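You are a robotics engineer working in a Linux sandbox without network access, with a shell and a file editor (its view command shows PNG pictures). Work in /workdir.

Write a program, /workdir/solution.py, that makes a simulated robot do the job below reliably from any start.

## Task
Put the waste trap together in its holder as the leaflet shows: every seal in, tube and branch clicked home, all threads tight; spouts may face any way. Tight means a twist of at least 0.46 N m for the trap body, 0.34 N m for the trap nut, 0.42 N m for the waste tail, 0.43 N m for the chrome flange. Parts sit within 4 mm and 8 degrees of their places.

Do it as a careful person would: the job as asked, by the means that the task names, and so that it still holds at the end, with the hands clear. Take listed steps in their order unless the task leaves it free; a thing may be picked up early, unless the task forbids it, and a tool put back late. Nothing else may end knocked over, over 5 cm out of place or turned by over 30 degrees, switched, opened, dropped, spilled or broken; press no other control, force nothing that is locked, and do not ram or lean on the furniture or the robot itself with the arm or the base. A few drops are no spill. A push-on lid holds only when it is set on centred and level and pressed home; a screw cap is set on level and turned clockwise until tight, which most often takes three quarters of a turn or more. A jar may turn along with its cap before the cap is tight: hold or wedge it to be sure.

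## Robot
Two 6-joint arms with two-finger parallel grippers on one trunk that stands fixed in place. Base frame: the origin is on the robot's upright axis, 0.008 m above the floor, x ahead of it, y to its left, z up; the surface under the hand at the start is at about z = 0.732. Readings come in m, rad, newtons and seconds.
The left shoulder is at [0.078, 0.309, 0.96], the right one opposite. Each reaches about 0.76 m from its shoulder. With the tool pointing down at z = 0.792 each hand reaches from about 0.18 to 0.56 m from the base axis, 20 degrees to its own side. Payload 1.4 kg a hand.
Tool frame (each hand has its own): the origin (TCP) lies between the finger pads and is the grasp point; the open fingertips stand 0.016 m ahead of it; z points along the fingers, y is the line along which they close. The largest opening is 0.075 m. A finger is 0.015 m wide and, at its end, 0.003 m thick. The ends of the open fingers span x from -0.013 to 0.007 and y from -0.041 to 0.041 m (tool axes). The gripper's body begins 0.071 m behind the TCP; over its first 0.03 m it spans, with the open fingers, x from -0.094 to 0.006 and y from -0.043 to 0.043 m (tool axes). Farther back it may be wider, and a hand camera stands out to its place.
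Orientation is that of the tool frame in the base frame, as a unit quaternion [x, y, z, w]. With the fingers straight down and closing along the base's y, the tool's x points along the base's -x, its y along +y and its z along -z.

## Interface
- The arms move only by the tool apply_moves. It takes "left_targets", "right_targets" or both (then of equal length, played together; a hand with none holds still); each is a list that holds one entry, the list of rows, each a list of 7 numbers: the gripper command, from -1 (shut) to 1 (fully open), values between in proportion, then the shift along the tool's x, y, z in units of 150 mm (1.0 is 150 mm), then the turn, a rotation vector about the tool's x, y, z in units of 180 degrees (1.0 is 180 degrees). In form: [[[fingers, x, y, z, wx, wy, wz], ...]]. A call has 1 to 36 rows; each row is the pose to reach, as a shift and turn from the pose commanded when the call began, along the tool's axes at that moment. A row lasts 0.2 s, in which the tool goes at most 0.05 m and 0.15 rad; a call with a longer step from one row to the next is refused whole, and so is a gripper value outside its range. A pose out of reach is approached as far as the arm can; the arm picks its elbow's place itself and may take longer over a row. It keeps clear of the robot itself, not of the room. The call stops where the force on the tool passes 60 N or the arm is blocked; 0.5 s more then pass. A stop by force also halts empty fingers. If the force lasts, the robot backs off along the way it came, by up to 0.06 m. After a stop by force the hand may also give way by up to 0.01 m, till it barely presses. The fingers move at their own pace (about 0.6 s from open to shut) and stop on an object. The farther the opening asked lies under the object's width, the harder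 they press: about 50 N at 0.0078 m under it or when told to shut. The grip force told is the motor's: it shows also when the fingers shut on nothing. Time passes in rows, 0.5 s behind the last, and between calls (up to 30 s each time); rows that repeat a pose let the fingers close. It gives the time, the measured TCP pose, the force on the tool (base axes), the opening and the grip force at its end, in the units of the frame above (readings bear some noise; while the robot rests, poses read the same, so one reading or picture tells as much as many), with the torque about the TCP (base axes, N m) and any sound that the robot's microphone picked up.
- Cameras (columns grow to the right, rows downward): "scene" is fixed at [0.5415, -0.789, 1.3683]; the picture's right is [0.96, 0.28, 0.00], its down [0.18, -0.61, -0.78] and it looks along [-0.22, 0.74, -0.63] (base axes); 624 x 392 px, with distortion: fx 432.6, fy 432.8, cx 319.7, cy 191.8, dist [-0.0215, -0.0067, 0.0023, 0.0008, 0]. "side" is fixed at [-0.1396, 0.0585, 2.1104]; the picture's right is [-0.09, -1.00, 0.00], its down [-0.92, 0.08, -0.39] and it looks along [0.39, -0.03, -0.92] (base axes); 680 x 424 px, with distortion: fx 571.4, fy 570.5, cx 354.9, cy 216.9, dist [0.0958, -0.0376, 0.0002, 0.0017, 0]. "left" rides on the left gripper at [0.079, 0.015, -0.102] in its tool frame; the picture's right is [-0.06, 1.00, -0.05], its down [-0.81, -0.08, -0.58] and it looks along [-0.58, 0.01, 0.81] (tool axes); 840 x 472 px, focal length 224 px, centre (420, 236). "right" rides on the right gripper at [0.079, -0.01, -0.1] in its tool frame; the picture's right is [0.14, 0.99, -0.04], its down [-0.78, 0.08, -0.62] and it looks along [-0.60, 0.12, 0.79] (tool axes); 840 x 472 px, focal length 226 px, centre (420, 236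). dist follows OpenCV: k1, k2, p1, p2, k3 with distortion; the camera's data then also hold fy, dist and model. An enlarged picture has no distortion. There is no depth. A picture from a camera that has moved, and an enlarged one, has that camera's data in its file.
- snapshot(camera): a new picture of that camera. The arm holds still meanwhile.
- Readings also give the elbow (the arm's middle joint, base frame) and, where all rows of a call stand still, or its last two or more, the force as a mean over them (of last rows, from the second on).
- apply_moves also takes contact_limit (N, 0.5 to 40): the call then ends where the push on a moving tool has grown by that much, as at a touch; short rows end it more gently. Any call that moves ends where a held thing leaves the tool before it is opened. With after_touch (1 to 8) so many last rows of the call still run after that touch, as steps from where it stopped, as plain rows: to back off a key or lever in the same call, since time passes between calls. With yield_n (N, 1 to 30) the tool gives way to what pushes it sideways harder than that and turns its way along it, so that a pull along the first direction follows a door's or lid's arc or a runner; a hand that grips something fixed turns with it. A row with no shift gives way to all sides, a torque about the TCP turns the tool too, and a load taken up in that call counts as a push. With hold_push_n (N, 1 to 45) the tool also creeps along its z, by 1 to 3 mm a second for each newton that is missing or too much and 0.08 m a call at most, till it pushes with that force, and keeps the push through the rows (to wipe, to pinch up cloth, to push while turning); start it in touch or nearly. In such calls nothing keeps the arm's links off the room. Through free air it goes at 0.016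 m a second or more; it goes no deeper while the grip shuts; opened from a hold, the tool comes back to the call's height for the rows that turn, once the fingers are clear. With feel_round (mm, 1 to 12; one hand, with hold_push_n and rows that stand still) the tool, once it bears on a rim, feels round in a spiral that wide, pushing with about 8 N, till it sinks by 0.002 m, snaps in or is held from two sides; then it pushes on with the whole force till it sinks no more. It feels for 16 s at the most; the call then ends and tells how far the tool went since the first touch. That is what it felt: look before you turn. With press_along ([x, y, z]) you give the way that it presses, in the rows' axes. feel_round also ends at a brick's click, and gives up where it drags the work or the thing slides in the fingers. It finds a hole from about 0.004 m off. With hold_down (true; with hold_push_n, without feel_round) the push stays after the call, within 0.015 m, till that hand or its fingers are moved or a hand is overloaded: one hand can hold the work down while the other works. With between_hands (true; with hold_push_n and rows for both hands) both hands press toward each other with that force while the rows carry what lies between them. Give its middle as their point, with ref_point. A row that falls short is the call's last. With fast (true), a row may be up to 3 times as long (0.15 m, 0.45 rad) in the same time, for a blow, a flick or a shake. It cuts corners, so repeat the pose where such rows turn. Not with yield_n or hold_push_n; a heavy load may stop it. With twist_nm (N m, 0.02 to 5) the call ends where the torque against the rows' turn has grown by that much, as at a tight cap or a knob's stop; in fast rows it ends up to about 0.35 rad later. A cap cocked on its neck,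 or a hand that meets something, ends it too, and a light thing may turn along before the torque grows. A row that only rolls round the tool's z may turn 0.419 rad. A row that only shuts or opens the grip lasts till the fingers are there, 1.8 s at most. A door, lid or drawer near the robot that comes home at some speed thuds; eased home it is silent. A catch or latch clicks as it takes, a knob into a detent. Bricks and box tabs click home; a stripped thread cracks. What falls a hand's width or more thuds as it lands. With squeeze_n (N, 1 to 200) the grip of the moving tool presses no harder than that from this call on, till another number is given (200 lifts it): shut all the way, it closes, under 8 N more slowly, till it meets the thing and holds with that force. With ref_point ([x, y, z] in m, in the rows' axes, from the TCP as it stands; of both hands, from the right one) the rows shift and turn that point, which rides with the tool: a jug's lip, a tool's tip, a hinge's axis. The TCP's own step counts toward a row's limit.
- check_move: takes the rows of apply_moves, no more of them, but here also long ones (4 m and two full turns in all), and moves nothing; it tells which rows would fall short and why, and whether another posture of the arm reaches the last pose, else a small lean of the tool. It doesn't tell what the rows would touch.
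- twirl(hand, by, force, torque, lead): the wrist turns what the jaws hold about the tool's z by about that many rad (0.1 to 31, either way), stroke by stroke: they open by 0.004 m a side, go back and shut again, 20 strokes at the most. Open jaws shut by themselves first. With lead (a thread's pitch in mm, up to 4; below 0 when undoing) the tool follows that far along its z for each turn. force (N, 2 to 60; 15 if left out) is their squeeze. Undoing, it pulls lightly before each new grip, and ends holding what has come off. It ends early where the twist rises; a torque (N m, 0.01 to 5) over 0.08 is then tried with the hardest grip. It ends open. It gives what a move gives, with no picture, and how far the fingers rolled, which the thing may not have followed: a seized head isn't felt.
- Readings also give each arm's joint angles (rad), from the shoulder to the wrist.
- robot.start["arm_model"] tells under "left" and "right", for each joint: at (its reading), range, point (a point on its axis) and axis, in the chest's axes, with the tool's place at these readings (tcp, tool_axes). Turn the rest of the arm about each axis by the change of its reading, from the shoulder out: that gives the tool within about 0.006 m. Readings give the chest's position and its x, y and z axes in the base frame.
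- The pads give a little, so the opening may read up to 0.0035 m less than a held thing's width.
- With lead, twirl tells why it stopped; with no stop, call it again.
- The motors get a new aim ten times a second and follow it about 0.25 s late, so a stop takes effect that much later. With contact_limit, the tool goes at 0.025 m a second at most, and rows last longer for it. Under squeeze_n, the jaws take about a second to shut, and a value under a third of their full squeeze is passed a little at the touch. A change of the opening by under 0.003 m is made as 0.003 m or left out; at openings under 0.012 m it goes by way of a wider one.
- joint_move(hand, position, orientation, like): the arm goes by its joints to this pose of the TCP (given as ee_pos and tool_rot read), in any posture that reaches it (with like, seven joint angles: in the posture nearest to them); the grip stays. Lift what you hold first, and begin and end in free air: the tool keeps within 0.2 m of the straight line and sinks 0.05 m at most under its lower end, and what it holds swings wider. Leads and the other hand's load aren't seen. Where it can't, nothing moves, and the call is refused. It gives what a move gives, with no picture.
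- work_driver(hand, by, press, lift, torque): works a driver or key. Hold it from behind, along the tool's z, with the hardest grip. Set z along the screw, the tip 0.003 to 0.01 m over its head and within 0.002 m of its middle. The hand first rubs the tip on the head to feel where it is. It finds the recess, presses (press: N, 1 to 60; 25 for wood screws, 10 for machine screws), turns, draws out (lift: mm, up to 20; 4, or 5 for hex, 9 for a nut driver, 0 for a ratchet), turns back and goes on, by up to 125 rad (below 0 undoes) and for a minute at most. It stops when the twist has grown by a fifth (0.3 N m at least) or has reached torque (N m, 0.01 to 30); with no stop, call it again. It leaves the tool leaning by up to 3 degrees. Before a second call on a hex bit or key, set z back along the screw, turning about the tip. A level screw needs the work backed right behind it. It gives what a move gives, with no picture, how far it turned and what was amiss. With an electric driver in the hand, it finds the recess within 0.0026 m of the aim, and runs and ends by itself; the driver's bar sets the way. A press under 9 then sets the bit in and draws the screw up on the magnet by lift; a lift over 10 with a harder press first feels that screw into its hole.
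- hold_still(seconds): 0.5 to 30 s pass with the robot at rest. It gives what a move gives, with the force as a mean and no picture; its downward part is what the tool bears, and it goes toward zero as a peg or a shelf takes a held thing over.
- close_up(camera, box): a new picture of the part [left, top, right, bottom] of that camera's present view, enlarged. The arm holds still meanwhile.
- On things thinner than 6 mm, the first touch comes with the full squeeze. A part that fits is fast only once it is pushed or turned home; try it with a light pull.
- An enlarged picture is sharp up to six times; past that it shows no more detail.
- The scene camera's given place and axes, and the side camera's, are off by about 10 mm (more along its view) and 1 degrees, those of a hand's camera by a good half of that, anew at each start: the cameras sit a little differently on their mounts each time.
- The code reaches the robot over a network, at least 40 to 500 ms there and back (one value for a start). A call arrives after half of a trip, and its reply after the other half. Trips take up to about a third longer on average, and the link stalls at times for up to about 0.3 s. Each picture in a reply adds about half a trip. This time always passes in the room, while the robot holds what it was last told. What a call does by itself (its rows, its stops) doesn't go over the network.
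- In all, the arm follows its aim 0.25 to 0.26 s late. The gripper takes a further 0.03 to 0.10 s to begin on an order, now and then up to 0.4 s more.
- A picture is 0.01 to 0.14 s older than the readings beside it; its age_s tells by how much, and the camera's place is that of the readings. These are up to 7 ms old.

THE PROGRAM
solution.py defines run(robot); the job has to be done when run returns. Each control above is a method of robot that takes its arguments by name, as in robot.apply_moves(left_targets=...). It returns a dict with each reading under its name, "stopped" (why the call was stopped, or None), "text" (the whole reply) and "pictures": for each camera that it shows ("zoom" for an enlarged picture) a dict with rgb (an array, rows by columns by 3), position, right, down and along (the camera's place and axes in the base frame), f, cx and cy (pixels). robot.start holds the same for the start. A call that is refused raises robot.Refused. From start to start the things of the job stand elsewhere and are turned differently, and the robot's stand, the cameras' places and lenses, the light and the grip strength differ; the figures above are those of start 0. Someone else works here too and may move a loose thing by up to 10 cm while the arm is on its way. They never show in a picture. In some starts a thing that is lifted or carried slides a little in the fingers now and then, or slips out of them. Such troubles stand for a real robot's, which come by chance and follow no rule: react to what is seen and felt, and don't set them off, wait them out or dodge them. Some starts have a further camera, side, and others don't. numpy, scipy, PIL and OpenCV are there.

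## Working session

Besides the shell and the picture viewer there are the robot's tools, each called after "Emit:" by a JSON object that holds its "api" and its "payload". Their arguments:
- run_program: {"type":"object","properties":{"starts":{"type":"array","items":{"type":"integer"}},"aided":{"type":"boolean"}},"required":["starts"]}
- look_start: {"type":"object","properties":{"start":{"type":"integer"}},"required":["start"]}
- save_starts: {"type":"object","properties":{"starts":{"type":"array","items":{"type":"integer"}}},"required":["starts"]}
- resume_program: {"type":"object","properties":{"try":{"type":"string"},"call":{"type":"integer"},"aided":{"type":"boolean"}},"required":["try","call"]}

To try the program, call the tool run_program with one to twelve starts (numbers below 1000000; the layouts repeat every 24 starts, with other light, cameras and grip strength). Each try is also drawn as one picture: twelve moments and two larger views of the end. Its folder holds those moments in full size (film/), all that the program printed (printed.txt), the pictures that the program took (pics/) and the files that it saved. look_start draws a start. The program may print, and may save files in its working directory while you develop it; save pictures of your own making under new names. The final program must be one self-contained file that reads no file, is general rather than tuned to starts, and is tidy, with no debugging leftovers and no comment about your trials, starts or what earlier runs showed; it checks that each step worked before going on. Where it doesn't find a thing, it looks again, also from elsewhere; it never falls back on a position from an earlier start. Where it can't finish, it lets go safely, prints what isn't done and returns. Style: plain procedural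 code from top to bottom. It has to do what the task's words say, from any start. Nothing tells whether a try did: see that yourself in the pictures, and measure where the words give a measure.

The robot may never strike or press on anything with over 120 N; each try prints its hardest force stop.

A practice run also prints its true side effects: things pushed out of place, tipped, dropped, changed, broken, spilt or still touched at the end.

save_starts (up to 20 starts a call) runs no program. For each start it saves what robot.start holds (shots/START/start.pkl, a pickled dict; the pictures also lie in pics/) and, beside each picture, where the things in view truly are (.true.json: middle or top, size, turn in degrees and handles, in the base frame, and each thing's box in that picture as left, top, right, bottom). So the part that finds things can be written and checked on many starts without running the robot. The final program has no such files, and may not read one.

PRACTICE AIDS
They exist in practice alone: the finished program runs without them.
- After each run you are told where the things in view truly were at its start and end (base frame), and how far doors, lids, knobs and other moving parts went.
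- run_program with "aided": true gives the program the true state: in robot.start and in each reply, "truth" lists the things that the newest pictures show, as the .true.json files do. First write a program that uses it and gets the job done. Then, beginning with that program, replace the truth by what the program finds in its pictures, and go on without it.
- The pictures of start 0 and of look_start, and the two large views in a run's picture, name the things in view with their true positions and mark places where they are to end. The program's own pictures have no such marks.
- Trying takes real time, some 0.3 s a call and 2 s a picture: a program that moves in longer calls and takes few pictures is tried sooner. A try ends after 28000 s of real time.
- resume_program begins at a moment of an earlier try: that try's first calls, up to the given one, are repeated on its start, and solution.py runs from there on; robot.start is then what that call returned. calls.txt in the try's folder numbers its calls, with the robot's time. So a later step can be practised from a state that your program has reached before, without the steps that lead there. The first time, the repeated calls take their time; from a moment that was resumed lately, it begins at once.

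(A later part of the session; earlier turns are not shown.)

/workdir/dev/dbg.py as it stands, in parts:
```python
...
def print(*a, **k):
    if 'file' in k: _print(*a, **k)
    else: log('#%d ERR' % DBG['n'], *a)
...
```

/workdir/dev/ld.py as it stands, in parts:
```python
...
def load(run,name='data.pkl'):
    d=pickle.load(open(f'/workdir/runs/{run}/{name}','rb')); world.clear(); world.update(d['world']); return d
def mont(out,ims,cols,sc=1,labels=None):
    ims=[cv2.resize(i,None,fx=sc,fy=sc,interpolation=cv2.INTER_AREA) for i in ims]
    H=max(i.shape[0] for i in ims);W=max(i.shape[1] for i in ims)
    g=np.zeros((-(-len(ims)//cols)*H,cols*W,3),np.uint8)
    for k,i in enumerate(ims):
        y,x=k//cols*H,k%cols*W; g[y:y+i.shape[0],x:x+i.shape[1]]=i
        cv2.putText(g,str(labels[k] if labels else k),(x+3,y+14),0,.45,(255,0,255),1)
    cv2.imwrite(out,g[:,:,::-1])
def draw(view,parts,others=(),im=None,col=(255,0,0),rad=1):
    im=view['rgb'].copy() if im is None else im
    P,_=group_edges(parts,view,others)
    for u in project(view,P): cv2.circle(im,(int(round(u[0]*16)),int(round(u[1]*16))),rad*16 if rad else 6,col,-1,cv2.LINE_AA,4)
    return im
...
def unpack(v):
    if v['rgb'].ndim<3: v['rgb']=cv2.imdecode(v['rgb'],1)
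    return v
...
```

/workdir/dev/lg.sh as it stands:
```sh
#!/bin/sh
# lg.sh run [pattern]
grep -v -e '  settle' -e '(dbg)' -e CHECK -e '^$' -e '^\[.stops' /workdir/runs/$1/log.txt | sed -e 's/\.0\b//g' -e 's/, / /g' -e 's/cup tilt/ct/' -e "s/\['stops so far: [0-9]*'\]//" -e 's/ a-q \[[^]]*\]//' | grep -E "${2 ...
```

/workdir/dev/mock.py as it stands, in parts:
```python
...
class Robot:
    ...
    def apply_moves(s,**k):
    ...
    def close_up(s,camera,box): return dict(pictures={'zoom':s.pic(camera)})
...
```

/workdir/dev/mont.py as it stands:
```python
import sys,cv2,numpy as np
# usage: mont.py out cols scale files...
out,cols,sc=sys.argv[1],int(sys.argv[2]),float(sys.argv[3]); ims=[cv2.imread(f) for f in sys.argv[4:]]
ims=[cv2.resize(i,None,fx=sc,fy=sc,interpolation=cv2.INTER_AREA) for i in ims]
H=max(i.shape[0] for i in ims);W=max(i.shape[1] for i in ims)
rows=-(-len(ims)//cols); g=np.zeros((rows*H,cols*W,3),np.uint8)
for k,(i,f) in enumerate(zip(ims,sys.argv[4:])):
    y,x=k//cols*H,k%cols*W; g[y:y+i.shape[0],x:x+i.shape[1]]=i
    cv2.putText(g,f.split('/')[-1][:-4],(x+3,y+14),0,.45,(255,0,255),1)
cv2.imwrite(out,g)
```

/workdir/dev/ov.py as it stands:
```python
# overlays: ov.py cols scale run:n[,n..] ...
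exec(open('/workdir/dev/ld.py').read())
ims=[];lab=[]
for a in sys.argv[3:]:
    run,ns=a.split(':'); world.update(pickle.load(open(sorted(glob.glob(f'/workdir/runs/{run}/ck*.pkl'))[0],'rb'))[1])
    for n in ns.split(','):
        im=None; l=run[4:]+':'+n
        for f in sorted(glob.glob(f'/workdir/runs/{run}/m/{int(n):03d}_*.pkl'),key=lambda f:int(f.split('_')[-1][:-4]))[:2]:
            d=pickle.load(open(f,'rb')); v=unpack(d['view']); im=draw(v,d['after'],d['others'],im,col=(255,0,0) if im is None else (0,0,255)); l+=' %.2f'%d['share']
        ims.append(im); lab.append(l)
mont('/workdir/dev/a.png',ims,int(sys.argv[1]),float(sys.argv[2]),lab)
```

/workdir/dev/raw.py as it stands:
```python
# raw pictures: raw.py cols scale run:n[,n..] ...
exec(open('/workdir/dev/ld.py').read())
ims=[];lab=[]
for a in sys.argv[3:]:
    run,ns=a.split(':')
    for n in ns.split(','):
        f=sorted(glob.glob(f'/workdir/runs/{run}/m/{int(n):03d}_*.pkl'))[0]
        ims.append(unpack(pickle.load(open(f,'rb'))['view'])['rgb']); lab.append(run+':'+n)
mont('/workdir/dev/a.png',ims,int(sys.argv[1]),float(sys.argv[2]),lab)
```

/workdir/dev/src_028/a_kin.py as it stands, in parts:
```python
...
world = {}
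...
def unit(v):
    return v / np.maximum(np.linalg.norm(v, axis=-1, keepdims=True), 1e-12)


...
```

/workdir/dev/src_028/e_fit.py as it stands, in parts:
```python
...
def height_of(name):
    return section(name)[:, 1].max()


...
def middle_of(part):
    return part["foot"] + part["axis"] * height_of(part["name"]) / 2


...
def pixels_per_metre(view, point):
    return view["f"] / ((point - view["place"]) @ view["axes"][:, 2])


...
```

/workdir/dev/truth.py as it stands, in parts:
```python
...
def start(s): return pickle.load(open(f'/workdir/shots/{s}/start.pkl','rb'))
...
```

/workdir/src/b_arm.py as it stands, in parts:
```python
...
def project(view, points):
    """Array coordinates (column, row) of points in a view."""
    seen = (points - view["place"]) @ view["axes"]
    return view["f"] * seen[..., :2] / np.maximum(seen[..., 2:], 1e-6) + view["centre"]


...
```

View /workdir/dev/a.png

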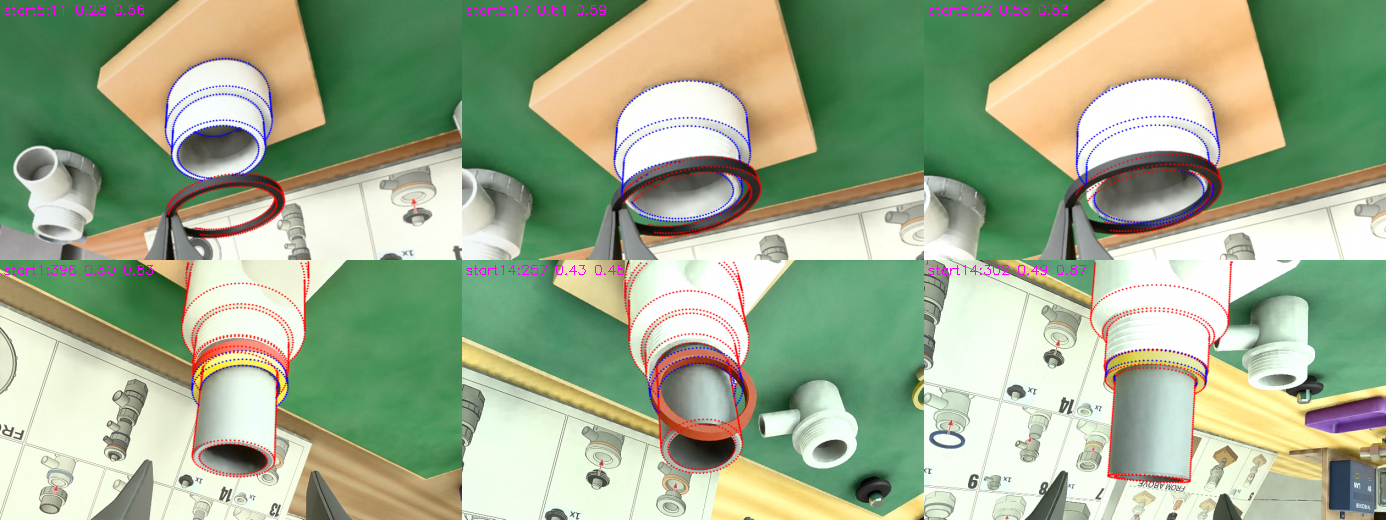

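```bash
cd /workdir && ls runs/031_start2/m | tr '\n' ' ' | cut -c1-900; echo; ls runs/031_start14/m | tr '\n' ' ' | cut -c1-900
```

```text
004_1.pkl 009_2.pkl 011_3.pkl 011_4.pkl 017_5.pkl 017_6.pkl 022_7.pkl 022_8.pkl 027_10.pkl 027_9.pkl 032_11.pkl 032_12.pkl 034_13.pkl 034_14.pkl 038_15.pkl 038_16.pkl 042_17.pkl 042_18.pkl 045_19.pkl 045_20.pkl 048_21.pkl 048_22.pkl 050_23.pkl 050_24.pkl 052_25.pkl 052_26.pkl 052_27.pkl 052_28.pkl 054_29.pkl 059_30.pkl 061_31.pkl 061_32.pkl 065_33.pkl 065_34.pkl 072_35.pkl 099_36.pkl 105_37.pkl 107_38.pkl 116_39.pkl 121_40.pkl 123_41.pkl 123_42.pkl 126_43.pkl 126_44.pkl 130_45.pkl 143_46.pkl 159_47.pkl 173_48.pkl 188_49.pkl 204_50.pkl 219_51.pkl 235_52.pkl 

065_1.pkl 075_2.pkl 077_3.pkl 077_4.pkl 082_5.pkl 082_6.pkl 087_7.pkl 087_8.pkl 090_10.pkl 090_9.pkl 093_11.pkl 093_12.pkl 095_13.pkl 095_14.pkl 100_15.pkl 100_16.pkl 102_17.pkl 102_18.pkl 106_19.pkl 106_20.pkl 108_21.pkl 108_22.pkl 113_23.pkl 113_24.pkl 115_25.pkl 115_26.pkl 117_27.pkl 117_28.pkl 117_29.pkl 117_30.pkl 119_31.pkl 124_32.pkl 126_33.pkl 126_34.pkl 132_35.pkl 132_36.pkl 141_37.pkl 171_38.pkl 181_39.pkl 183_40.pkl 193_41.pkl 200_42.pkl 202_43.pkl 202_44.pkl 207_45.pkl 207_46.pkl 213_47.pkl 225_48.pkl 227_49.pkl 232_50.pkl 234_51.pkl 234_52.pkl 237_53.pkl 237_54.pkl 242_55.pkl 242_56.pkl 245_57.pkl 245_58.pkl 249_59.pkl 249_60.pkl 251_61.pkl 251_62.pkl 253_63.pkl 253_64.pkl 255_65.pkl 255_66.pkl 257_67.pkl 257_68.pkl 257_69.pkl 257_70.pkl 257_71.pkl 257_72.pkl 257_73.pkl 257_74.pkl 259_75.pkl 267_76.pkl 269_77.pkl 269_78.pkl 271_79.pkl 271_80.pkl 273_81.pkl 273_82.pkl 282_83.
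```

```bash
cd /workdir && python dev/raw.py 3 0.62 031_start2:99,105,116,121,123,143 031_start14:171,181,193,200,202,213
```

```text
(no output)
```

View /workdir/dev/a.png

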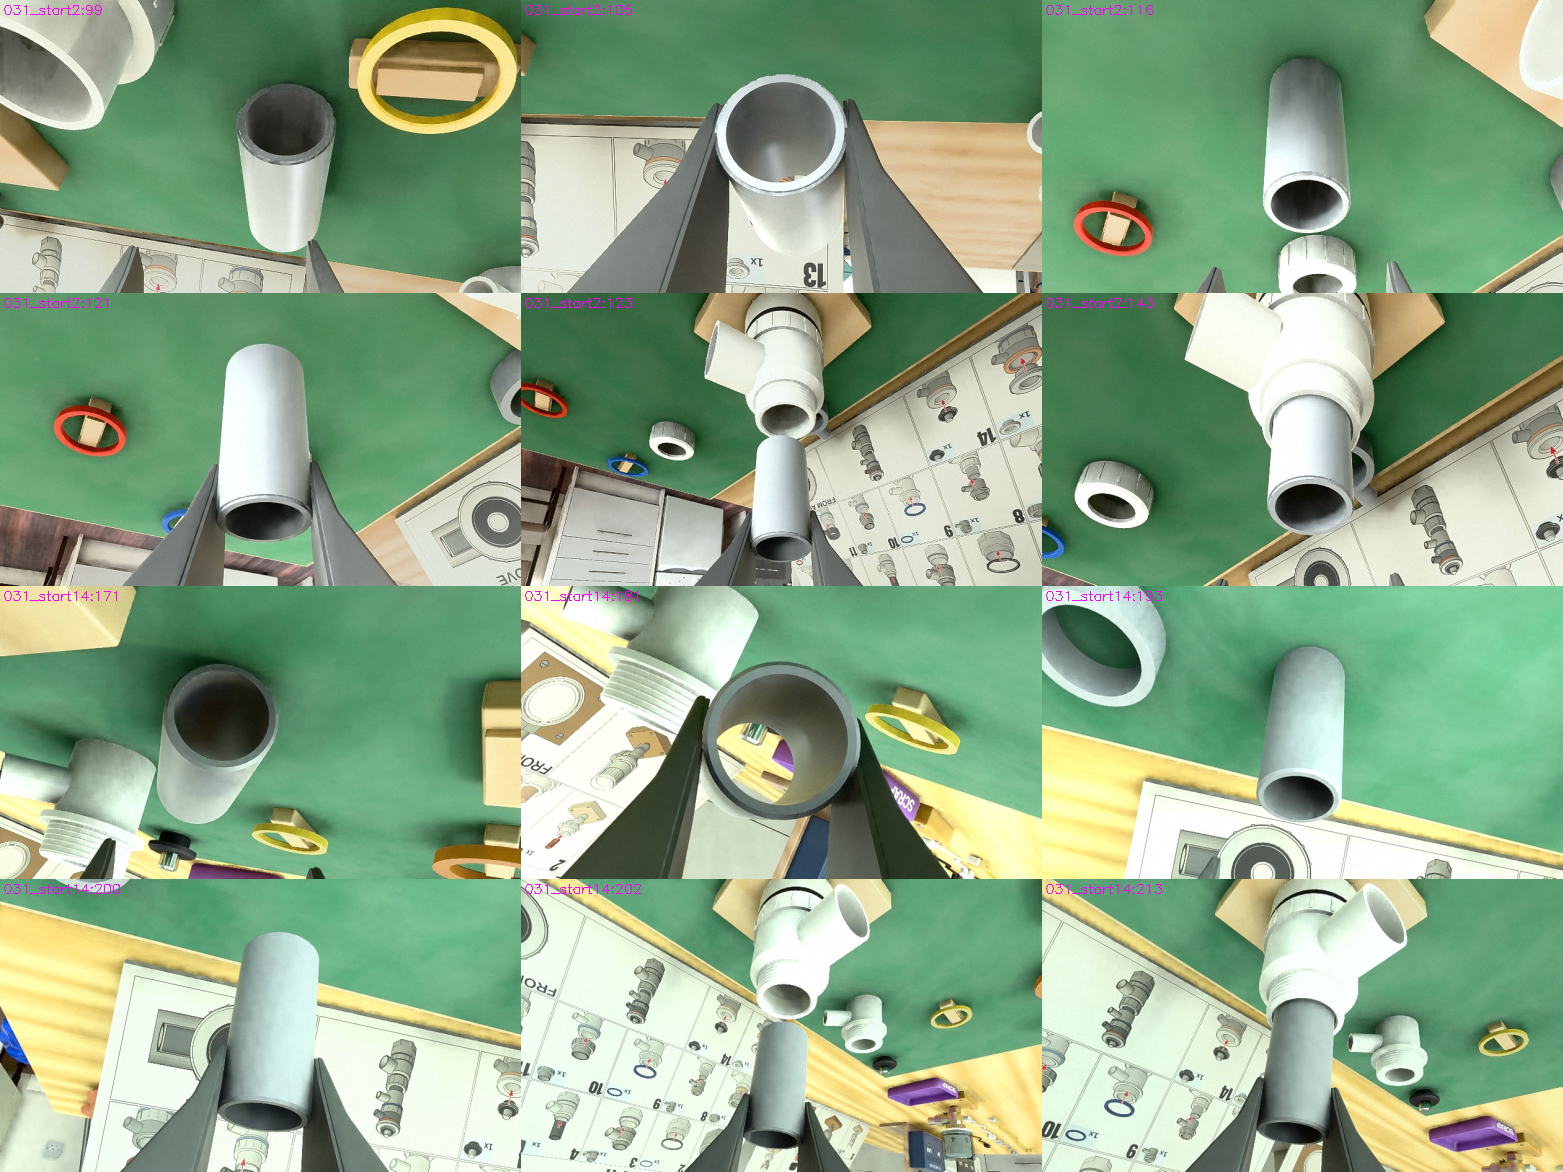

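```bash
cd /workdir && cat > dev/t14.py <<'E'
exec(open('/workdir/dev/ld.py').read())
ims=[];lab=[]
for run in sorted(glob.glob('runs/031_start*')):
    n=0
    for f in sorted(glob.glob(run+'/m/*.pkl')):
        d=pickle.load(open(f,'rb'))
        if d['after'][-1]['name']!='dip tube' or len(d['after'])>1: continue
        n+=1
        if n>2: break
        v=unpack(d['view']); p=d['after'][0]; ends=[p['foot'],p['foot']+.07*p['axis']]; e=min(ends,key=lambda e:np.linalg.norm(e-v['place']))
        u=project(v,e); s=pixels_per_metre(v,e); k=300/(.042*s)
        ims.append(cv2.warpAffine(v['rgb'],np.array([[k,0,150-k*u[0]],[0,k,150-k*u[1]]]),(300,300),flags=cv2.INTER_CUBIC)); lab.append(run[9:]+':'+f.split('/')[-1][:3]+' %.1f'%(s/1e3))
        if n==1: print(run,d['truth']['dip tube'],p['axis'], unit(e-middle_of(p)))
mont('dev/a.png',ims,5,1,lab)
E
python dev/t14.py
```

```text
runs/031_start1 {'name': 'dip tube', 'centre': [0.723, 0.088, 0.762], 'size': [0.032, 0.032, 0.07], 'yaw': -123.0, 'tilt': 89, 'foot_top_z': [0.742, 0.782]} [-0.809  0.587 -0.029] [-0.809  0.587 -0.029]
runs/031_start12 {'name': 'dip tube', 'centre': [0.449, 0.512, 0.769], 'size': [0.032, 0.032, 0.07], 'yaw': -137.0, 'tilt': 91, 'foot_top_z': [0.749, 0.789]} [-0.705  0.708 -0.035] [ 0.705 -0.708  0.035]
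runs/031_start13 {'name': 'dip tube', 'centre': [0.658, 0.091, 0.759], 'size': [0.032, 0.032, 0.07], 'yaw': -180.0, 'tilt': 90, 'foot_top_z': [0.736, 0.781]} [ 1.    -0.001  0.005] [-1.     0.001 -0.005]
runs/031_start14 {'name': 'dip tube', 'centre': [0.493, -0.018, 0.777], 'size': [0.032, 0.032, 0.07], 'yaw': -49.0, 'tilt': 90, 'foot_top_z': [0.754, 0.799]} [ 0.734  0.679 -0.007] [-0.734 -0.679  0.007]
runs/031_start16 {'name': 'dip tube', 'centre': [0.355, 0.023, 0.766], 'size': [0.032, 0.032, 0.07], 'yaw': 17.0, 'tilt': 90, 'foot_top_z': [0.749, 0.784]} [-0.304  0.953  0.015] [-0.304  0.953  0.015]
runs/031_start2 {'name': 'dip tube', 'centre': [0.42, 0.236, 0.758], 'size': [0.032, 0.032, 0.07], 'yaw': 95.0, 'tilt': 90, 'foot_top_z': [0.736, 0.78]} [ 0.995  0.093 -0.031] [-0.995 -0.093  0.031]
runs/031_start3 {'name': 'dip tube', 'centre': [0.668, 0.219, 0.776], 'size': [0.032, 0.032, 0.07], 'yaw': -125.0, 'tilt': 90, 'foot_top_z': [0.754, 0.798]} [-0.802  0.597 -0.006] [-0.802  0.597 -0.006]
runs/031_start5 {'name': 'dip tube', 'centre': [0.578, 0.311, 0.759], 'size': [0.032, 0.032, 0.07], 'yaw': -168.0, 'tilt': 90, 'foot_top_z': [0.736, 0.781]} [-0.16   0.987 -0.004] [-0.16   0.987 -0.004]
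```

View /workdir/dev/a.png

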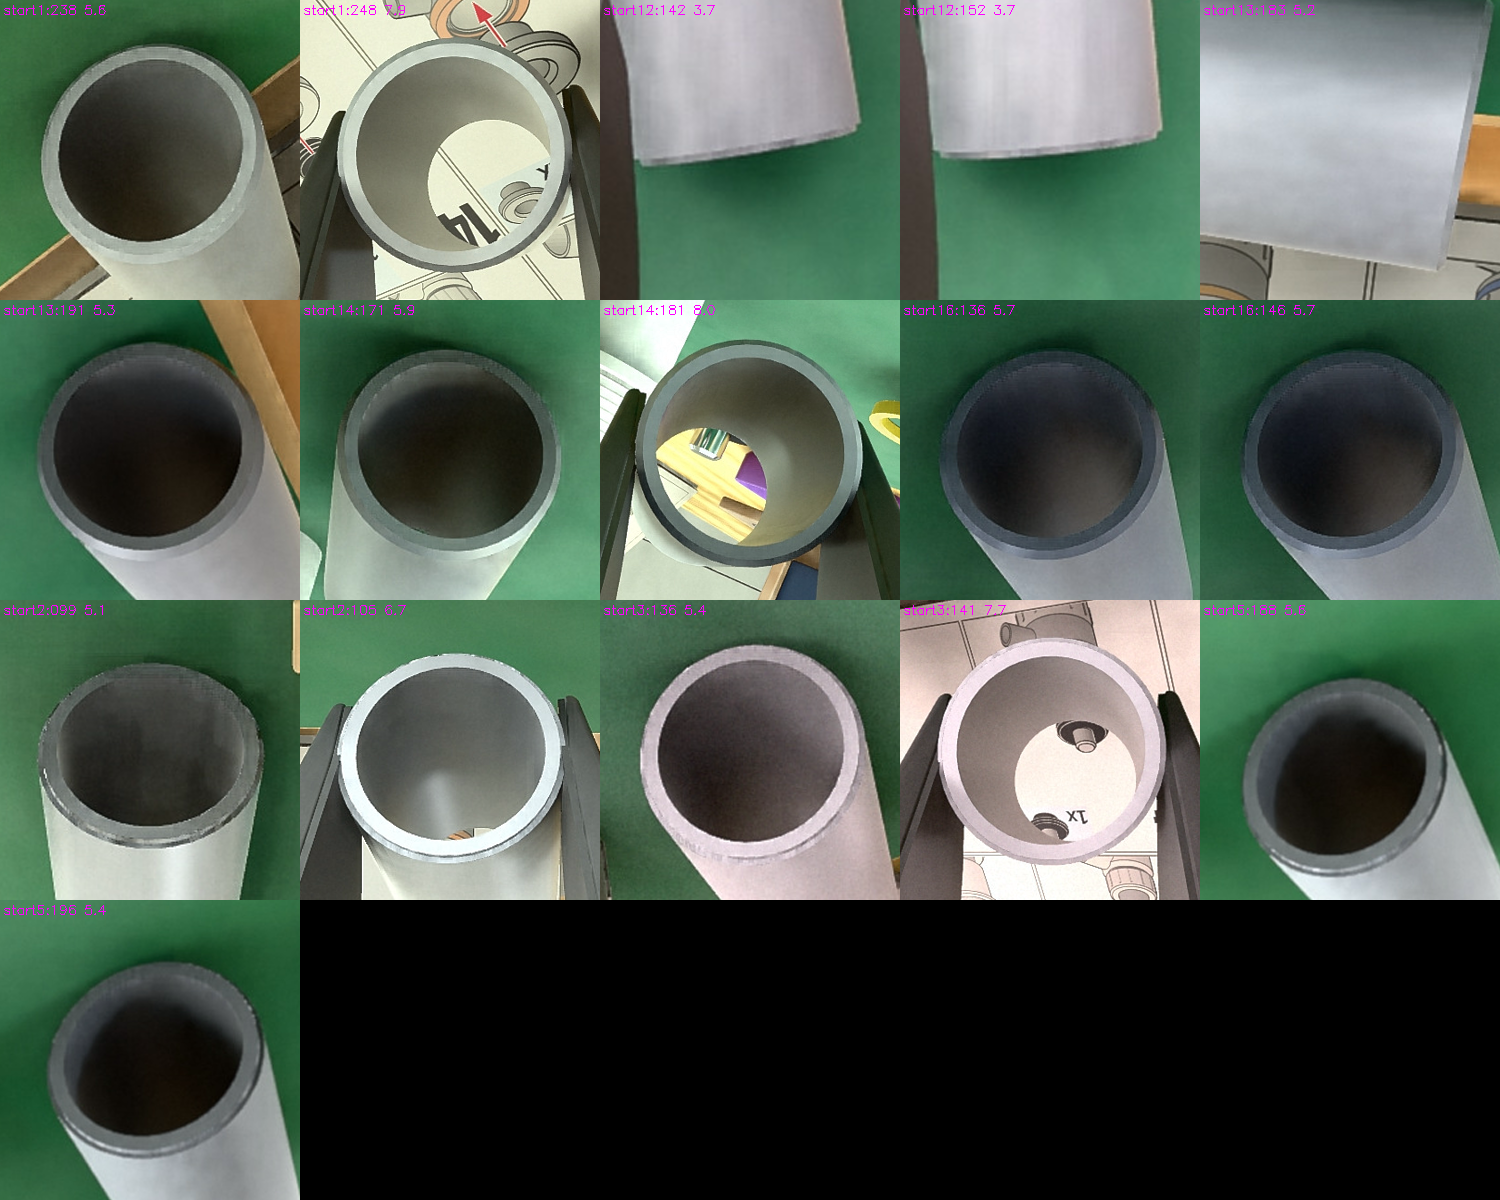

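```bash
cd /workdir && for x in "1 black" "15 black" "14 red" "16 red" "1 red"; do set -- $x; echo == $x; sh dev/lg.sh 031_start$1 . 150 | awk "/PICK $2/{c++} c==1" | awk '{print} /on trap/{exit}' > /tmp/x; head -3 /tmp/x; echo ... $(wc -l < /tmp/x); tail -5 /tmp/x; done; for s in 14 16 1; do sh dev/lg.sh 031_start$s . 150 | grep -B6 -A1 snap | grep -E 'press|click'; done
```

```text
== 1 black
#2 PICK black cup seal right lean 30 -1 t 4
#10 picked gap 1.9 off [-4.2 1.4 1.4] [0.1 1.8 -0]
#12 joint [3.4 -3.9 34.3] 8 F [-0 0 0] ax [0.8 -0.2] T [1 -4 34] t8 ct0
... 31
#109 joint [-0.9 -1.6 -0.9] 8 F [2 2 -0] ax [1.3 -0.3] T [-10 -3 3] t7 ct0
#114 joint [-0.3 -2.5 1.6] 8 F [0 -0 -0] ax [1.7 -0.1] T [-9 -4 6] t7 ct0
#119 joint [0.2 -1.7 2.4] 8 F [-0 -1 -1] ax [0.6 -0.4] T [-8 -3 6] t7 ct0
#121 joint [-3.6 1.5 5.8] 9 F [-3 -2 0] ax [1.7 -0.1] T [-6 1 5] t8 ct0
#123 on trap black cup seal [([6.6 -4.1] 25 0.8) ([6.7 -4.1] 25 0.78)] T [-7 2 -6] t26 ct0
== 15 black
#63 PICK black cup seal left lean 20 1 t 153
#71 picked gap 3.3 off [-2.5 -1.4 -0.4] [0.7 -1.8 -0.2]
#73 joint [7.8 2.6 34.5] 6 F [-3 2 0] ax [1.1 0.3] T [3 4 36] t7 ct0
... 14
#101 joint [2 1.3 -0.9] 7 F [-3 1 -1] ax [1.9 -0.1] T [-6 4 4] t6 ct0
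#104 joint [1.3 1.8 6.2] 7 F [-1 0 0] ax [1.9 -0.4] T [-7 4 11] t6 ct0
#109 joint [-0 1.1 2.4] 7 F [1 -1 -1] ax [1.8 -0.1] T [-6 3 6] t6 ct0
#111 joint [-1.4 -0.3 -2.6] 2 F [1 -1 2] ax [1.1 0.6] T [-7 2 1] t3 ct0
#113 on trap black cup seal [([7.1 -5.8] 31 0.92) ([7.1 -5.8] 31 0.92)] T [-8 3 -7] t32 ct0
== 14 red
#223 PICK red pipe seal right lean 25 -1 t 407
#232 picked gap 3.9 off [-3 0.1 2.4] [0.3 1.8 -0.1]
#234 joint [6.1 -1.8 27.7] 11 F [-2 0 0] ax [0 -0.4] T [-1 -5 31] t12 ct0
... 11
#249 joint [2.8 -0.5 0.5] 13 F [-1 -0 -0] ax [0.1 -0.3] T [-15 -7 12] t13 ct0
#251 joint [-0.5 -1.6 0.9] 12 F [2 0 1] ax [0 -0.3] T [-17 -7 11] t13 ct0
#253 joint [-0.5 -2.2 1.9] 12 F [-0 0 -1] ax [0.1 -0.3] T [-16 -8 12] t13 ct0
#255 joint [0.2 1.1 -2.9] 13 F [-2 -0 -1] ax [0.1 -0.3] T [-15 -5 6] t13 ct0
#257 on trap red pipe seal [([0.7 -35.8] 5 0.48) ([0.9 -29.4] 12 0.23)] T [-16 -4 -17] t83 ct0
== 16 red
#211 PICK red pipe seal left lean 20 1 t 409
#221 picked gap 3.8 off [-2.5 0.1 1.8] [0.8 -1.7 -0.3]
#223 joint [5.1 0.9 30.2] 11 F [0 0 1] ax [0.9 0.3] T [3 2 32] t12 ct0
... 9
#234 joint [1.7 1 -1.2] 11 F [0 0 -0] ax [0.9 0.2] T [-1 3 2] t13 ct0
#237 joint [-0.3 1.9 2] 11 F [1 -0 -0] ax [1 0.2] T [-2 4 4] t13 ct0
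#241 joint [2.5 0.3 0.5] 12 F [1 0 0] ax [1 0.2] T [-1 3 4] t13 ct0
#243 joint [0.3 0 0.7] 12 F [-1 1 1] ax [1 0.2] T [-3 2 4] t13 ct0
#245 on trap red pipe seal [([4.4 -5.6] 34 0.9) ([3.6 -6.4] 39 0.89)] T [-5 2 -6] t48 ct0
== 1 red
#285 PICK red pipe seal right lean 52 1 t 368
#294 picked gap 2.8 off [-1.1 0 2] [0 0 0]
#296 joint [-1.7 1.4 23.1] 11 F [1 1 1] ax [0.8 -0] T [-2 2 23] t10 ct0
... 7
#296 joint [-1.7 1.4 23.1] 11 F [1 1 1] ax [0.8 -0] T [-2 2 23] t10 ct0
#299 joint [-0.8 1.1 6] 11 F [-1 -0 0] ax [0.8 -0.1] T [-1 1 6] t11 ct0
#301 joint [0.1 1.6 2] 11 F [-1 -1 1] ax [0.7 -0.1] T [0 2 2] t11 ct0
#303 joint [-0.1 -0.5 0.5] 12 F [-2 -1 1] ax [0.8 -0.1] T [0 0 -0] t11 ct0
#305 on trap red pipe seal [([1 -3.7] 21 0.52) ([1.2 -3.6] 21 0.51)] T [0 2 -5] t21 ct0
    press aim -26.2 at -25 aside 1.2 push 0 [-0.1 0.1 1.7] T [-1 0 -26] t1 ct0
    click push 4 [-0.1 0.3 4.6] T [-1 -1 -26] t1 ct0
    click push 8 [-0.9 -0.2 9.1] T [-1 -1 -26] t1 ct0
    click push 12 [-0.8 0.2 11.5] T [-1 -1 -26] t1 ct0
    click push 16 [0 -0.3 16.2] T [-1 -1 -27] t1 ct0
    click push 20 [-0.6 -0.7 20.9] T [-1 0 -27] t1 ct0
    click push 24 [1.3 0.7 23.7] T [-1 1 -27] t1 ct0
    press aim -15.3 at -18.8 aside 1 push 0 [2.2 -1.6 -0.7] T [-1 -0 -20] t1 ct0
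    press aim -25.8 at -24.2 aside 0.4 push 0 [-0.4 -0.3 -0.2] T [-1 -1 -25] t1 ct0
    press aim -27.5 at -25.5 aside 1 push 0.4 [0.7 0.1 1.5] T [-1 -0 -27] t1 ct0
    click push 4 [0.3 0.4 4.1] T [-1 -0 -26] t1 ct0
    click push 8 [-1 1.5 5.4] T [-1 -0 -27] t1 ct0
    press aim -14.7 at -9.2 aside 1.3 push 0 [-0.3 -0.7 -0.4] T [1 0 -9] t1 ct0
    press aim -16.2 at -18.5 aside 3.6 push 1.5 [-1 -0.7 -0.5] T [-0 0 -19] t2 ct1
    press aim -25.5 at -27.4 aside 0.7 push 0.9 [-0.4 -0.5 4.9] T [-0 0 -27] t0 ct0
```

```bash
cd /workdir && cat > dev/t15.py <<'E'
exec(open('/workdir/dev/ld.py').read())
def pair(run,n):
    world.update(pickle.load(open(sorted(glob.glob(f'/workdir/runs/{run}/ck*.pkl'))[0],'rb'))[1])
    a,b=[pickle.load(open(f,'rb')) for f in sorted(glob.glob(f'/workdir/runs/{run}/m/{int(n):03d}_*.pkl'),key=lambda f:int(f.split('_')[-1][:-4]))[:2]]
    return a,b
ims=[]
for run,n in (('031_start5',17),('031_start1',109),('031_start15',101),('031_start14',249)):
    a,b=pair(run,n); v=unpack(a['view']); r=a['after'][0]; T=a['truth']; base=b['after'][-1]
    t=dict(r,foot=middle_of(base)+np.subtract(T[r['name']]['centre'],T[base['name']]['centre'])-r['axis']*height_of(r['name'])/2)
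    im=draw(v,[r],a['others'],col=(255,0,0)); im=draw(v,[t],a['others'],im,col=(0,255,255)); u=project(v,r['foot'])
    ims.append(cv2.warpAffine(im,np.array([[1.7,0,350-1.7*u[0]],[0,1.7,200-1.7*u[1]]]),(700,400),flags=cv2.INTER_CUBIC))
mont('dev/a.png',ims,2,1)
E
python dev/t15.py; cat src/g_find.py | head -120
```

```text
# ---------------------------------------------------------------- finding the board and the parts

CELL = 1.5 * MM
WORK_AREA = np.array([[0.14, -0.58], [0.84, 0.62]])


def cell_places(area, z=0.0):
    x, y = (np.arange(low, high, CELL, dtype=np.float32) for low, high in area.T)
    return np.stack(np.broadcast_arrays(x[:, None], y, np.float32(z)), -1)


def from_above(view, picture, area, z):
    """A picture laid onto the level plane at height z, as cells of the area (rows along x)."""
    steps = np.array([[0, CELL, 0], [CELL, 0, 0], [*area[0], z] - view["place"]]) @ view["axes"]
    lens = np.array([[view["f"], 0, view["centre"][0]], [0, view["f"], view["centre"][1]], [0, 0, 1]])
    size = [len(np.arange(low, high, CELL)) for low, high in area.T[::-1]]
    return cv2.warpPerspective(picture, lens @ steps.T, size, flags=cv2.INTER_LINEAR | cv2.WARP_INVERSE_MAP,
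                               borderMode=cv2.BORDER_REPLICATE)


def view_weights(views, area, z):
    """How much each view counts for each cell: near and steep views count most."""
    weights = []
    for view in views:
        sight = cell_places(area, z) - np.float32(view["place"])
        distance = np.linalg.norm(sight, axis=-1)
        shown = from_above(view, np.pad(clear_of_hand(view)[4:-4, 4:-4], 4), area, z) * (sight @ view["axes"][:, 2] > 0)
        weights.append(shown * (sight[..., 2] / distance) ** 2 * np.minimum(0.25 / distance, 1))
    return np.float32(weights / (np.sum(weights, axis=0) + 0.05))


def greenness(view):
    red, green, blue = np.moveaxis(cv2.GaussianBlur(np.float32(view["rgb"]), (0, 0), 0.7), -1, 0)
    return np.clip((np.log((green + 10) / (red + 10)) - 0.24) / 0.12, 0, 1) * (green > 0.85 * blue)


def green_share(views, area, z):
    """For each cell at height z, the share of the views that see the green board behind it."""
    return sum(weight * from_above(view, greenness(view), area, z) for view, weight in zip(views, view_weights(views, area, z)))


def level_edges(views, weights, area, z):
    """The edges on which the views agree at height z, as cosine and sine of their doubled direction."""
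    total = 0
    for view, weight in zip(views, weights):
        flat = cv2.GaussianBlur(np.float32(from_above(view, view["rgb"], area, z)), (0, 0), 0.6)
        dx, dy = cv2.Scharr(flat, -1, 0, 1), cv2.Scharr(flat, -1, 1, 0)
        xx, xy, yy = (np.einsum("ijk,ijk->ij", a, b) for a, b in ((dx, dx), (dx, dy), (dy, dy)))
        total = total + np.stack([xx - yy, 2 * xy]) * (weight / (xx + yy + (32 * 14) ** 2))
    return total


def open_rims(name, flipped):
    """Radius, height and visible share of the rims that a standing part shows from above."""
    corners = section(name)
    ways = heading(np.arange(12) * np.pi / 6) * 0.6 + UP * (-0.8 if flipped else 0.8)
    sight = (corners @ [[1, 0, 0], [0, 0, 1]])[:, None] + np.arange(0.5, 60)[:, None, None, None] * MM * ways
    shares = 1 - inside_part(solid(name, np.zeros(3)), sight).any(0).mean(1)
    return [(radius, height_of(name) - height if flipped else height, share)
            for (radius, height), share in zip(corners, shares) if radius > 5 * MM and share > 0.3]


def standing_scores(views, area, feet, flipped=False):
    """For each (name, height of its lower end), a map of how well its rims fit the edges about each cell."""
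    weights, levels = view_weights(views, area, feet[0][1] + 0.03), {}
    x, y = np.mgrid[-22:23, -22:23] * CELL
    for name, foot in feet:
        total, mass = 0, 0
        for radius, height, share in open_rims(name, flipped):
            level = round((foot + height) / (3 * MM))
            if level not in levels:
                levels[level] = level_edges(views, weights, area, level * 3 * MM)
            band = share * np.clip(1 - np.abs(np.hypot(x, y) - radius) / CELL, 0, 1)
            total += sum(cv2.filter2D(edges, -1, band * wave(2 * np.arctan2(y, x))) for edges, wave in zip(levels[level], (np.cos, np.sin)))
            mass += share * band.sum()
        yield total / np.float32(mass)


def peaks(score, area, count):
    """The places and values of a map's highest local maxima."""
    rows, columns = np.nonzero((score == cv2.dilate(score, np.ones((15, 15)))) & (score > 0))
    best = np.argsort(-score[rows, columns])[:count]
    return [(area[0] + CELL * np.array([rows[i], columns[i]]), score[rows[i], columns[i]]) for i in best]


def board_outline(views, z):
    green = cv2.morphologyEx(np.uint8(green_share(views, WORK_AREA, z) > 0.35), cv2.MORPH_OPEN, np.ones((7, 7)))
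    outline = max(cv2.findContours(green, cv2.RETR_EXTERNAL, cv2.CHAIN_APPROX_SIMPLE)[0], key=cv2.contourArea)
    return WORK_AREA[0] + CELL * cv2.boxPoints(cv2.minAreaRect(outline))[:, ::-1]


def find_board(views):
    """The board's middle, axes and height; the height is the one at which the seals on their bars are sharpest."""
    heights = np.arange(0.723, 0.785, 3 * MM)
    corners = board_outline(views, heights.mean())
    area = np.array([corners.min(0) - 0.05, corners.max(0) + 0.05])
    scores = [score.max() for score in standing_scores(views, area, [(name, z + BAR_HEIGHT) for z in heights for name in RINGS])]
    z = heights[ndimage.gaussian_filter1d(np.reshape(scores, (len(heights), -1)).sum(1), 1).argmax()]
    corners = board_outline(views, z)
    along = unit(np.r_[max(np.diff(corners, axis=0), key=np.linalg.norm), 0])
    along *= np.sign(along[1])
    world["board"] = dict(centre=np.r_[corners.mean(0), z], axes=np.transpose([np.cross(along, UP), along, UP]), area=area)


def best_views(views, part, count):
    """The views that show a part from nearest by and most steeply."""
    def worth(view):
        sight, box = view["place"] - middle_of(part), box_around(part, 0)
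        return np.mean(in_picture(view, box) & ~behind_hand(view, box)) ** 3 * sight[2] / (sight @ sight)

    return [view for view in sorted(views, key=worth, reverse=True)[:count] if worth(view) > 0.1]


def sample(view, picture, points, *more):
    pixels = np.clip(np.round(project(view, points)), 0, np.array(view["rgb"].shape[1::-1]) - 1).astype(int)
    return picture[(pixels[..., 1], pixels[..., 0], *more)]
```

View /workdir/dev/a.png

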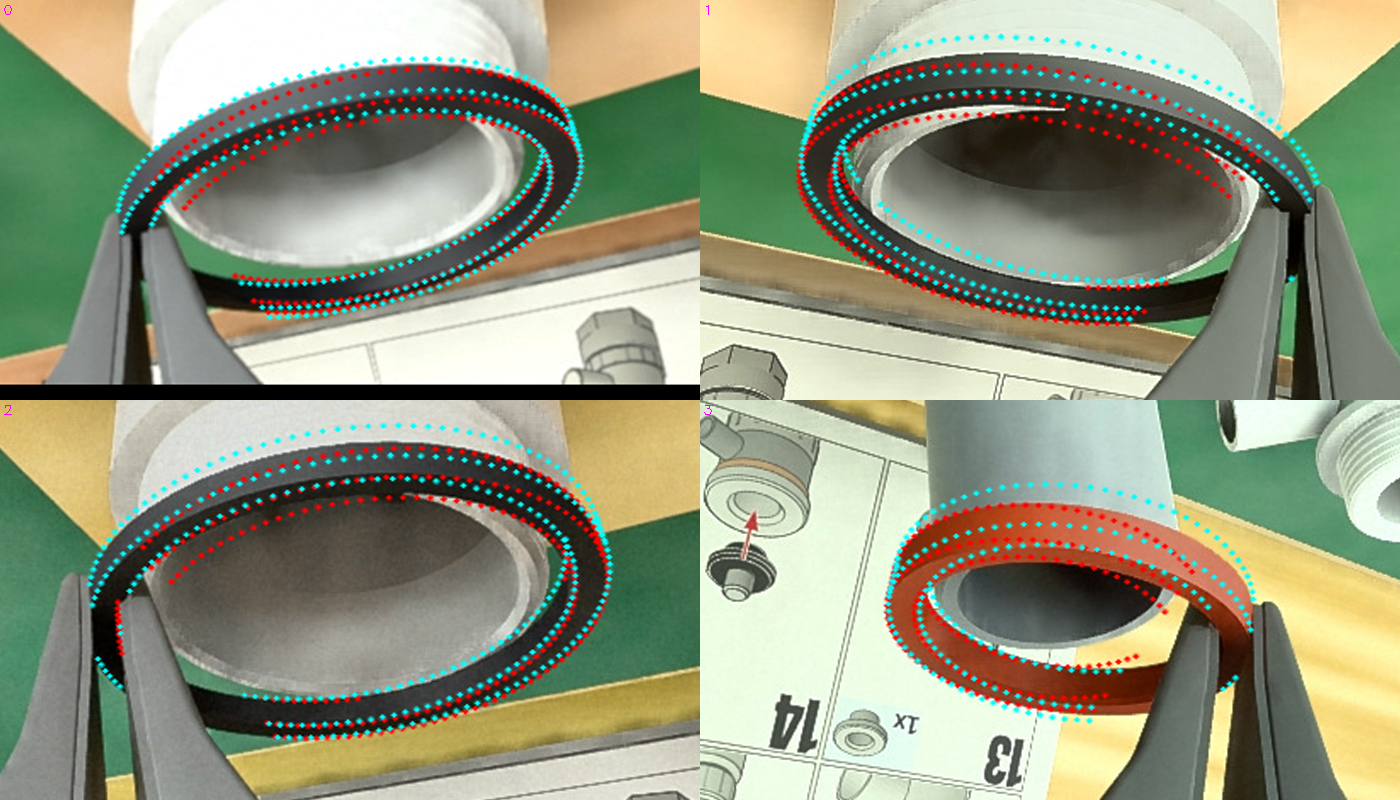

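```bash
cd /workdir
sed -n 41,46p runs/031_start0/calls.txt | cut -c1-700
cat > solution.py <<'E'
import numpy as np
from scipy.spatial.transform import Rotation
def run(robot):
    def show(tag, r):
        T = {t['name']: t for t in r['truth']}
        s = T['black cup seal']
        print(tag, np.round((np.subtract(s['centre'], T['trap cup']['centre'])) * 1e3 - [0, 0, 28]), s['tilt'], s['size'], r.get('right_finger_gap'), r.get('right_ft_force'), r.get('right_ee_pos'))
    show('start', robot.start)
    R = Rotation.from_quat(robot.start['right_tool_rot']).as_matrix()
    g = 2 * 14.6 / 75 - 1
    show('open', robot.apply_moves(right_targets=[[[g, 0, 0, 0, 0, 0, 0]]]))
    robot.close_up(camera='right', box=[260, 120, 540, 278])
    for i in range(6):
        show('up', robot.apply_moves(right_targets=[[[g, *(np.array([0, 0, 0.003]) @ R / 0.15), 0, 0, 0]]]))
        if i % 2: robot.close_up(camera='right', box=[260, 120, 540, 278])
E
```

```text
41 46.4 s close_up
42 48.0 s apply_moves
43 48.1 s close_up
44 50.3 s apply_moves
45 50.5 s close_up
46 55.3 s apply_moves
```

Emit:
{"api": "resume_program", "payload": {"try": "031_start0", "call": 42, "aided": true}}

```text
start 0: the program ran to its end; ended at 55 s after 11 calls; force stops 0; side effects: st ring is still touched; picture: runs/032_start0/film.png
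truly, at the start (base frame, m): black cup seal middle [0.354, 0.116, 0.753], turned -95.0 degrees; red pipe seal middle [0.469, 0.196, 0.753], turned -106.0 degrees; yellow slip ring middle [0.292, -0.231, 0.753], turned -83.0 degrees; blue washer middle [0.368, -0.338, 0.753], turned 91.0 degrees; overflow collar middle [0.471, -0.38, 0.753], turned -71.0 degrees; orange sink seal middle [0.379, 0.215, 0.754], turned -108.0 degrees; basin stopper middle [0.462, 0.126, 0.757], turned 157.0 degrees; trap body middle [0.453, -0.124, 0.775], turned -47.0 degrees; dip tube middle [0.563, 0.231, 0.759], turned -1.0 degrees; trap nut middle [0.309, -0.168, 0.755], turned -14.0 degrees; hose branch middle [0.526, 0.086, 0.771], turned -9.0 degrees; waste tail middle [0.463, 0.345, 0.764], turned -130.0 degrees; chrome flange middle [0.352, -0.079, 0.757], turned 10.0 degrees; trap cup middle [0.459, -0.029, 0.769], turned -101.0 degrees; green work board middle [0.417, -0.021, 0.745], turned -101.0 degrees; numbered head middle [0.643, 0.528, 0.841], turned -101.0 degrees
truly, at the end (base frame, m): black cup seal middle [0.459, -0.029, 0.796], turned -124.0 degrees; red pipe seal middle [0.469, 0.196, 0.753], turned -106.0 degrees; yellow slip ring middle [0.292, -0.231, 0.753], turned -83.0 degrees; blue washer middle [0.368, -0.338, 0.753], turned 91.0 degrees; overflow collar middle [0.471, -0.38, 0.753], turned -71.0 degrees; orange sink seal middle [0.379, 0.215, 0.754], turned -108.0 degrees; basin stopper middle [0.462, 0.126, 0.757], turned 157.0 degrees; trap body middle [0.453, -0.124, 0.775], turned -47.0 degrees; dip tube middle [0.563, 0.231, 0.759], turned 50.0 degrees; trap nut middle [0.309, -0.168, 0.755], turned -14.0 degrees; hose branch middle [0.526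, 0.086, 0.771], turned -9.0 degrees; waste tail middle [0.463, 0.345, 0.764], turned -130.0 degrees; chrome flange middle [0.352, -0.079, 0.757], turned 10.0 degrees; trap cup middle [0.459, -0.029, 0.769], turned -99.0 degrees; green work board middle [0.417, -0.021, 0.745], turned -101.0 degrees; leaflet middle [0.711, -0.079, 0.865], turned -100.0 degrees
start [ 0.  0. -2.] 8 [0.059, 0.059, 0.004] 0.0032 [-1.5, -1.1, 1.3] [0.4428, -0.0077, 0.8125]
open [-1.  0. -2.] 8 [0.059, 0.059, 0.004] 0.014 [-2.2, -1.7, 2.6] [0.4409, -0.0054, 0.8131]
up [-1.  0. -2.] 8 [0.059, 0.059, 0.004] 0.014 [-0.6, -0.6, 2.6] [0.441, -0.0056, 0.8134]
up [ 0.  0. -2.] 8 [0.059, 0.059, 0.004] 0.014 [-2.6, -0.2, 1.1] [0.4408, -0.0054, 0.8133]
up [ 0.  0. -2.] 8 [0.059, 0.059, 0.004] 0.014 [-0.3, 0.0, -0.5] [0.4406, -0.0063, 0.8138]
up [ 0.  0. -1.] 10 [0.059, 0.059, 0.004] 0.0143 [-2.4, -2.1, 0.2] [0.4403, -0.0068, 0.8147]
up [ 0.  0. -1.] 11 [0.059, 0.059, 0.004] 0.0143 [-2.2, -0.5, -0.8] [0.4404, -0.0072, 0.816]
up [ 0.  0. -1.] 12 [0.059, 0.059, 0.004] 0.0143 [1.5, 1.4, -1.6] [0.4399, -0.0068, 0.8172]
```

```bash
cd /workdir && ls runs/032_start0/pics | head -20; python dev/mont.py dev/a.png 2 0.8 $(ls runs/032_start0/pics/*.png | tail -4)
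```

```text
052_zoom.json
052_zoom.png
056_zoom.json
056_zoom.png
059_zoom.json
059_zoom.png
063_zoom.json
063_zoom.png
```

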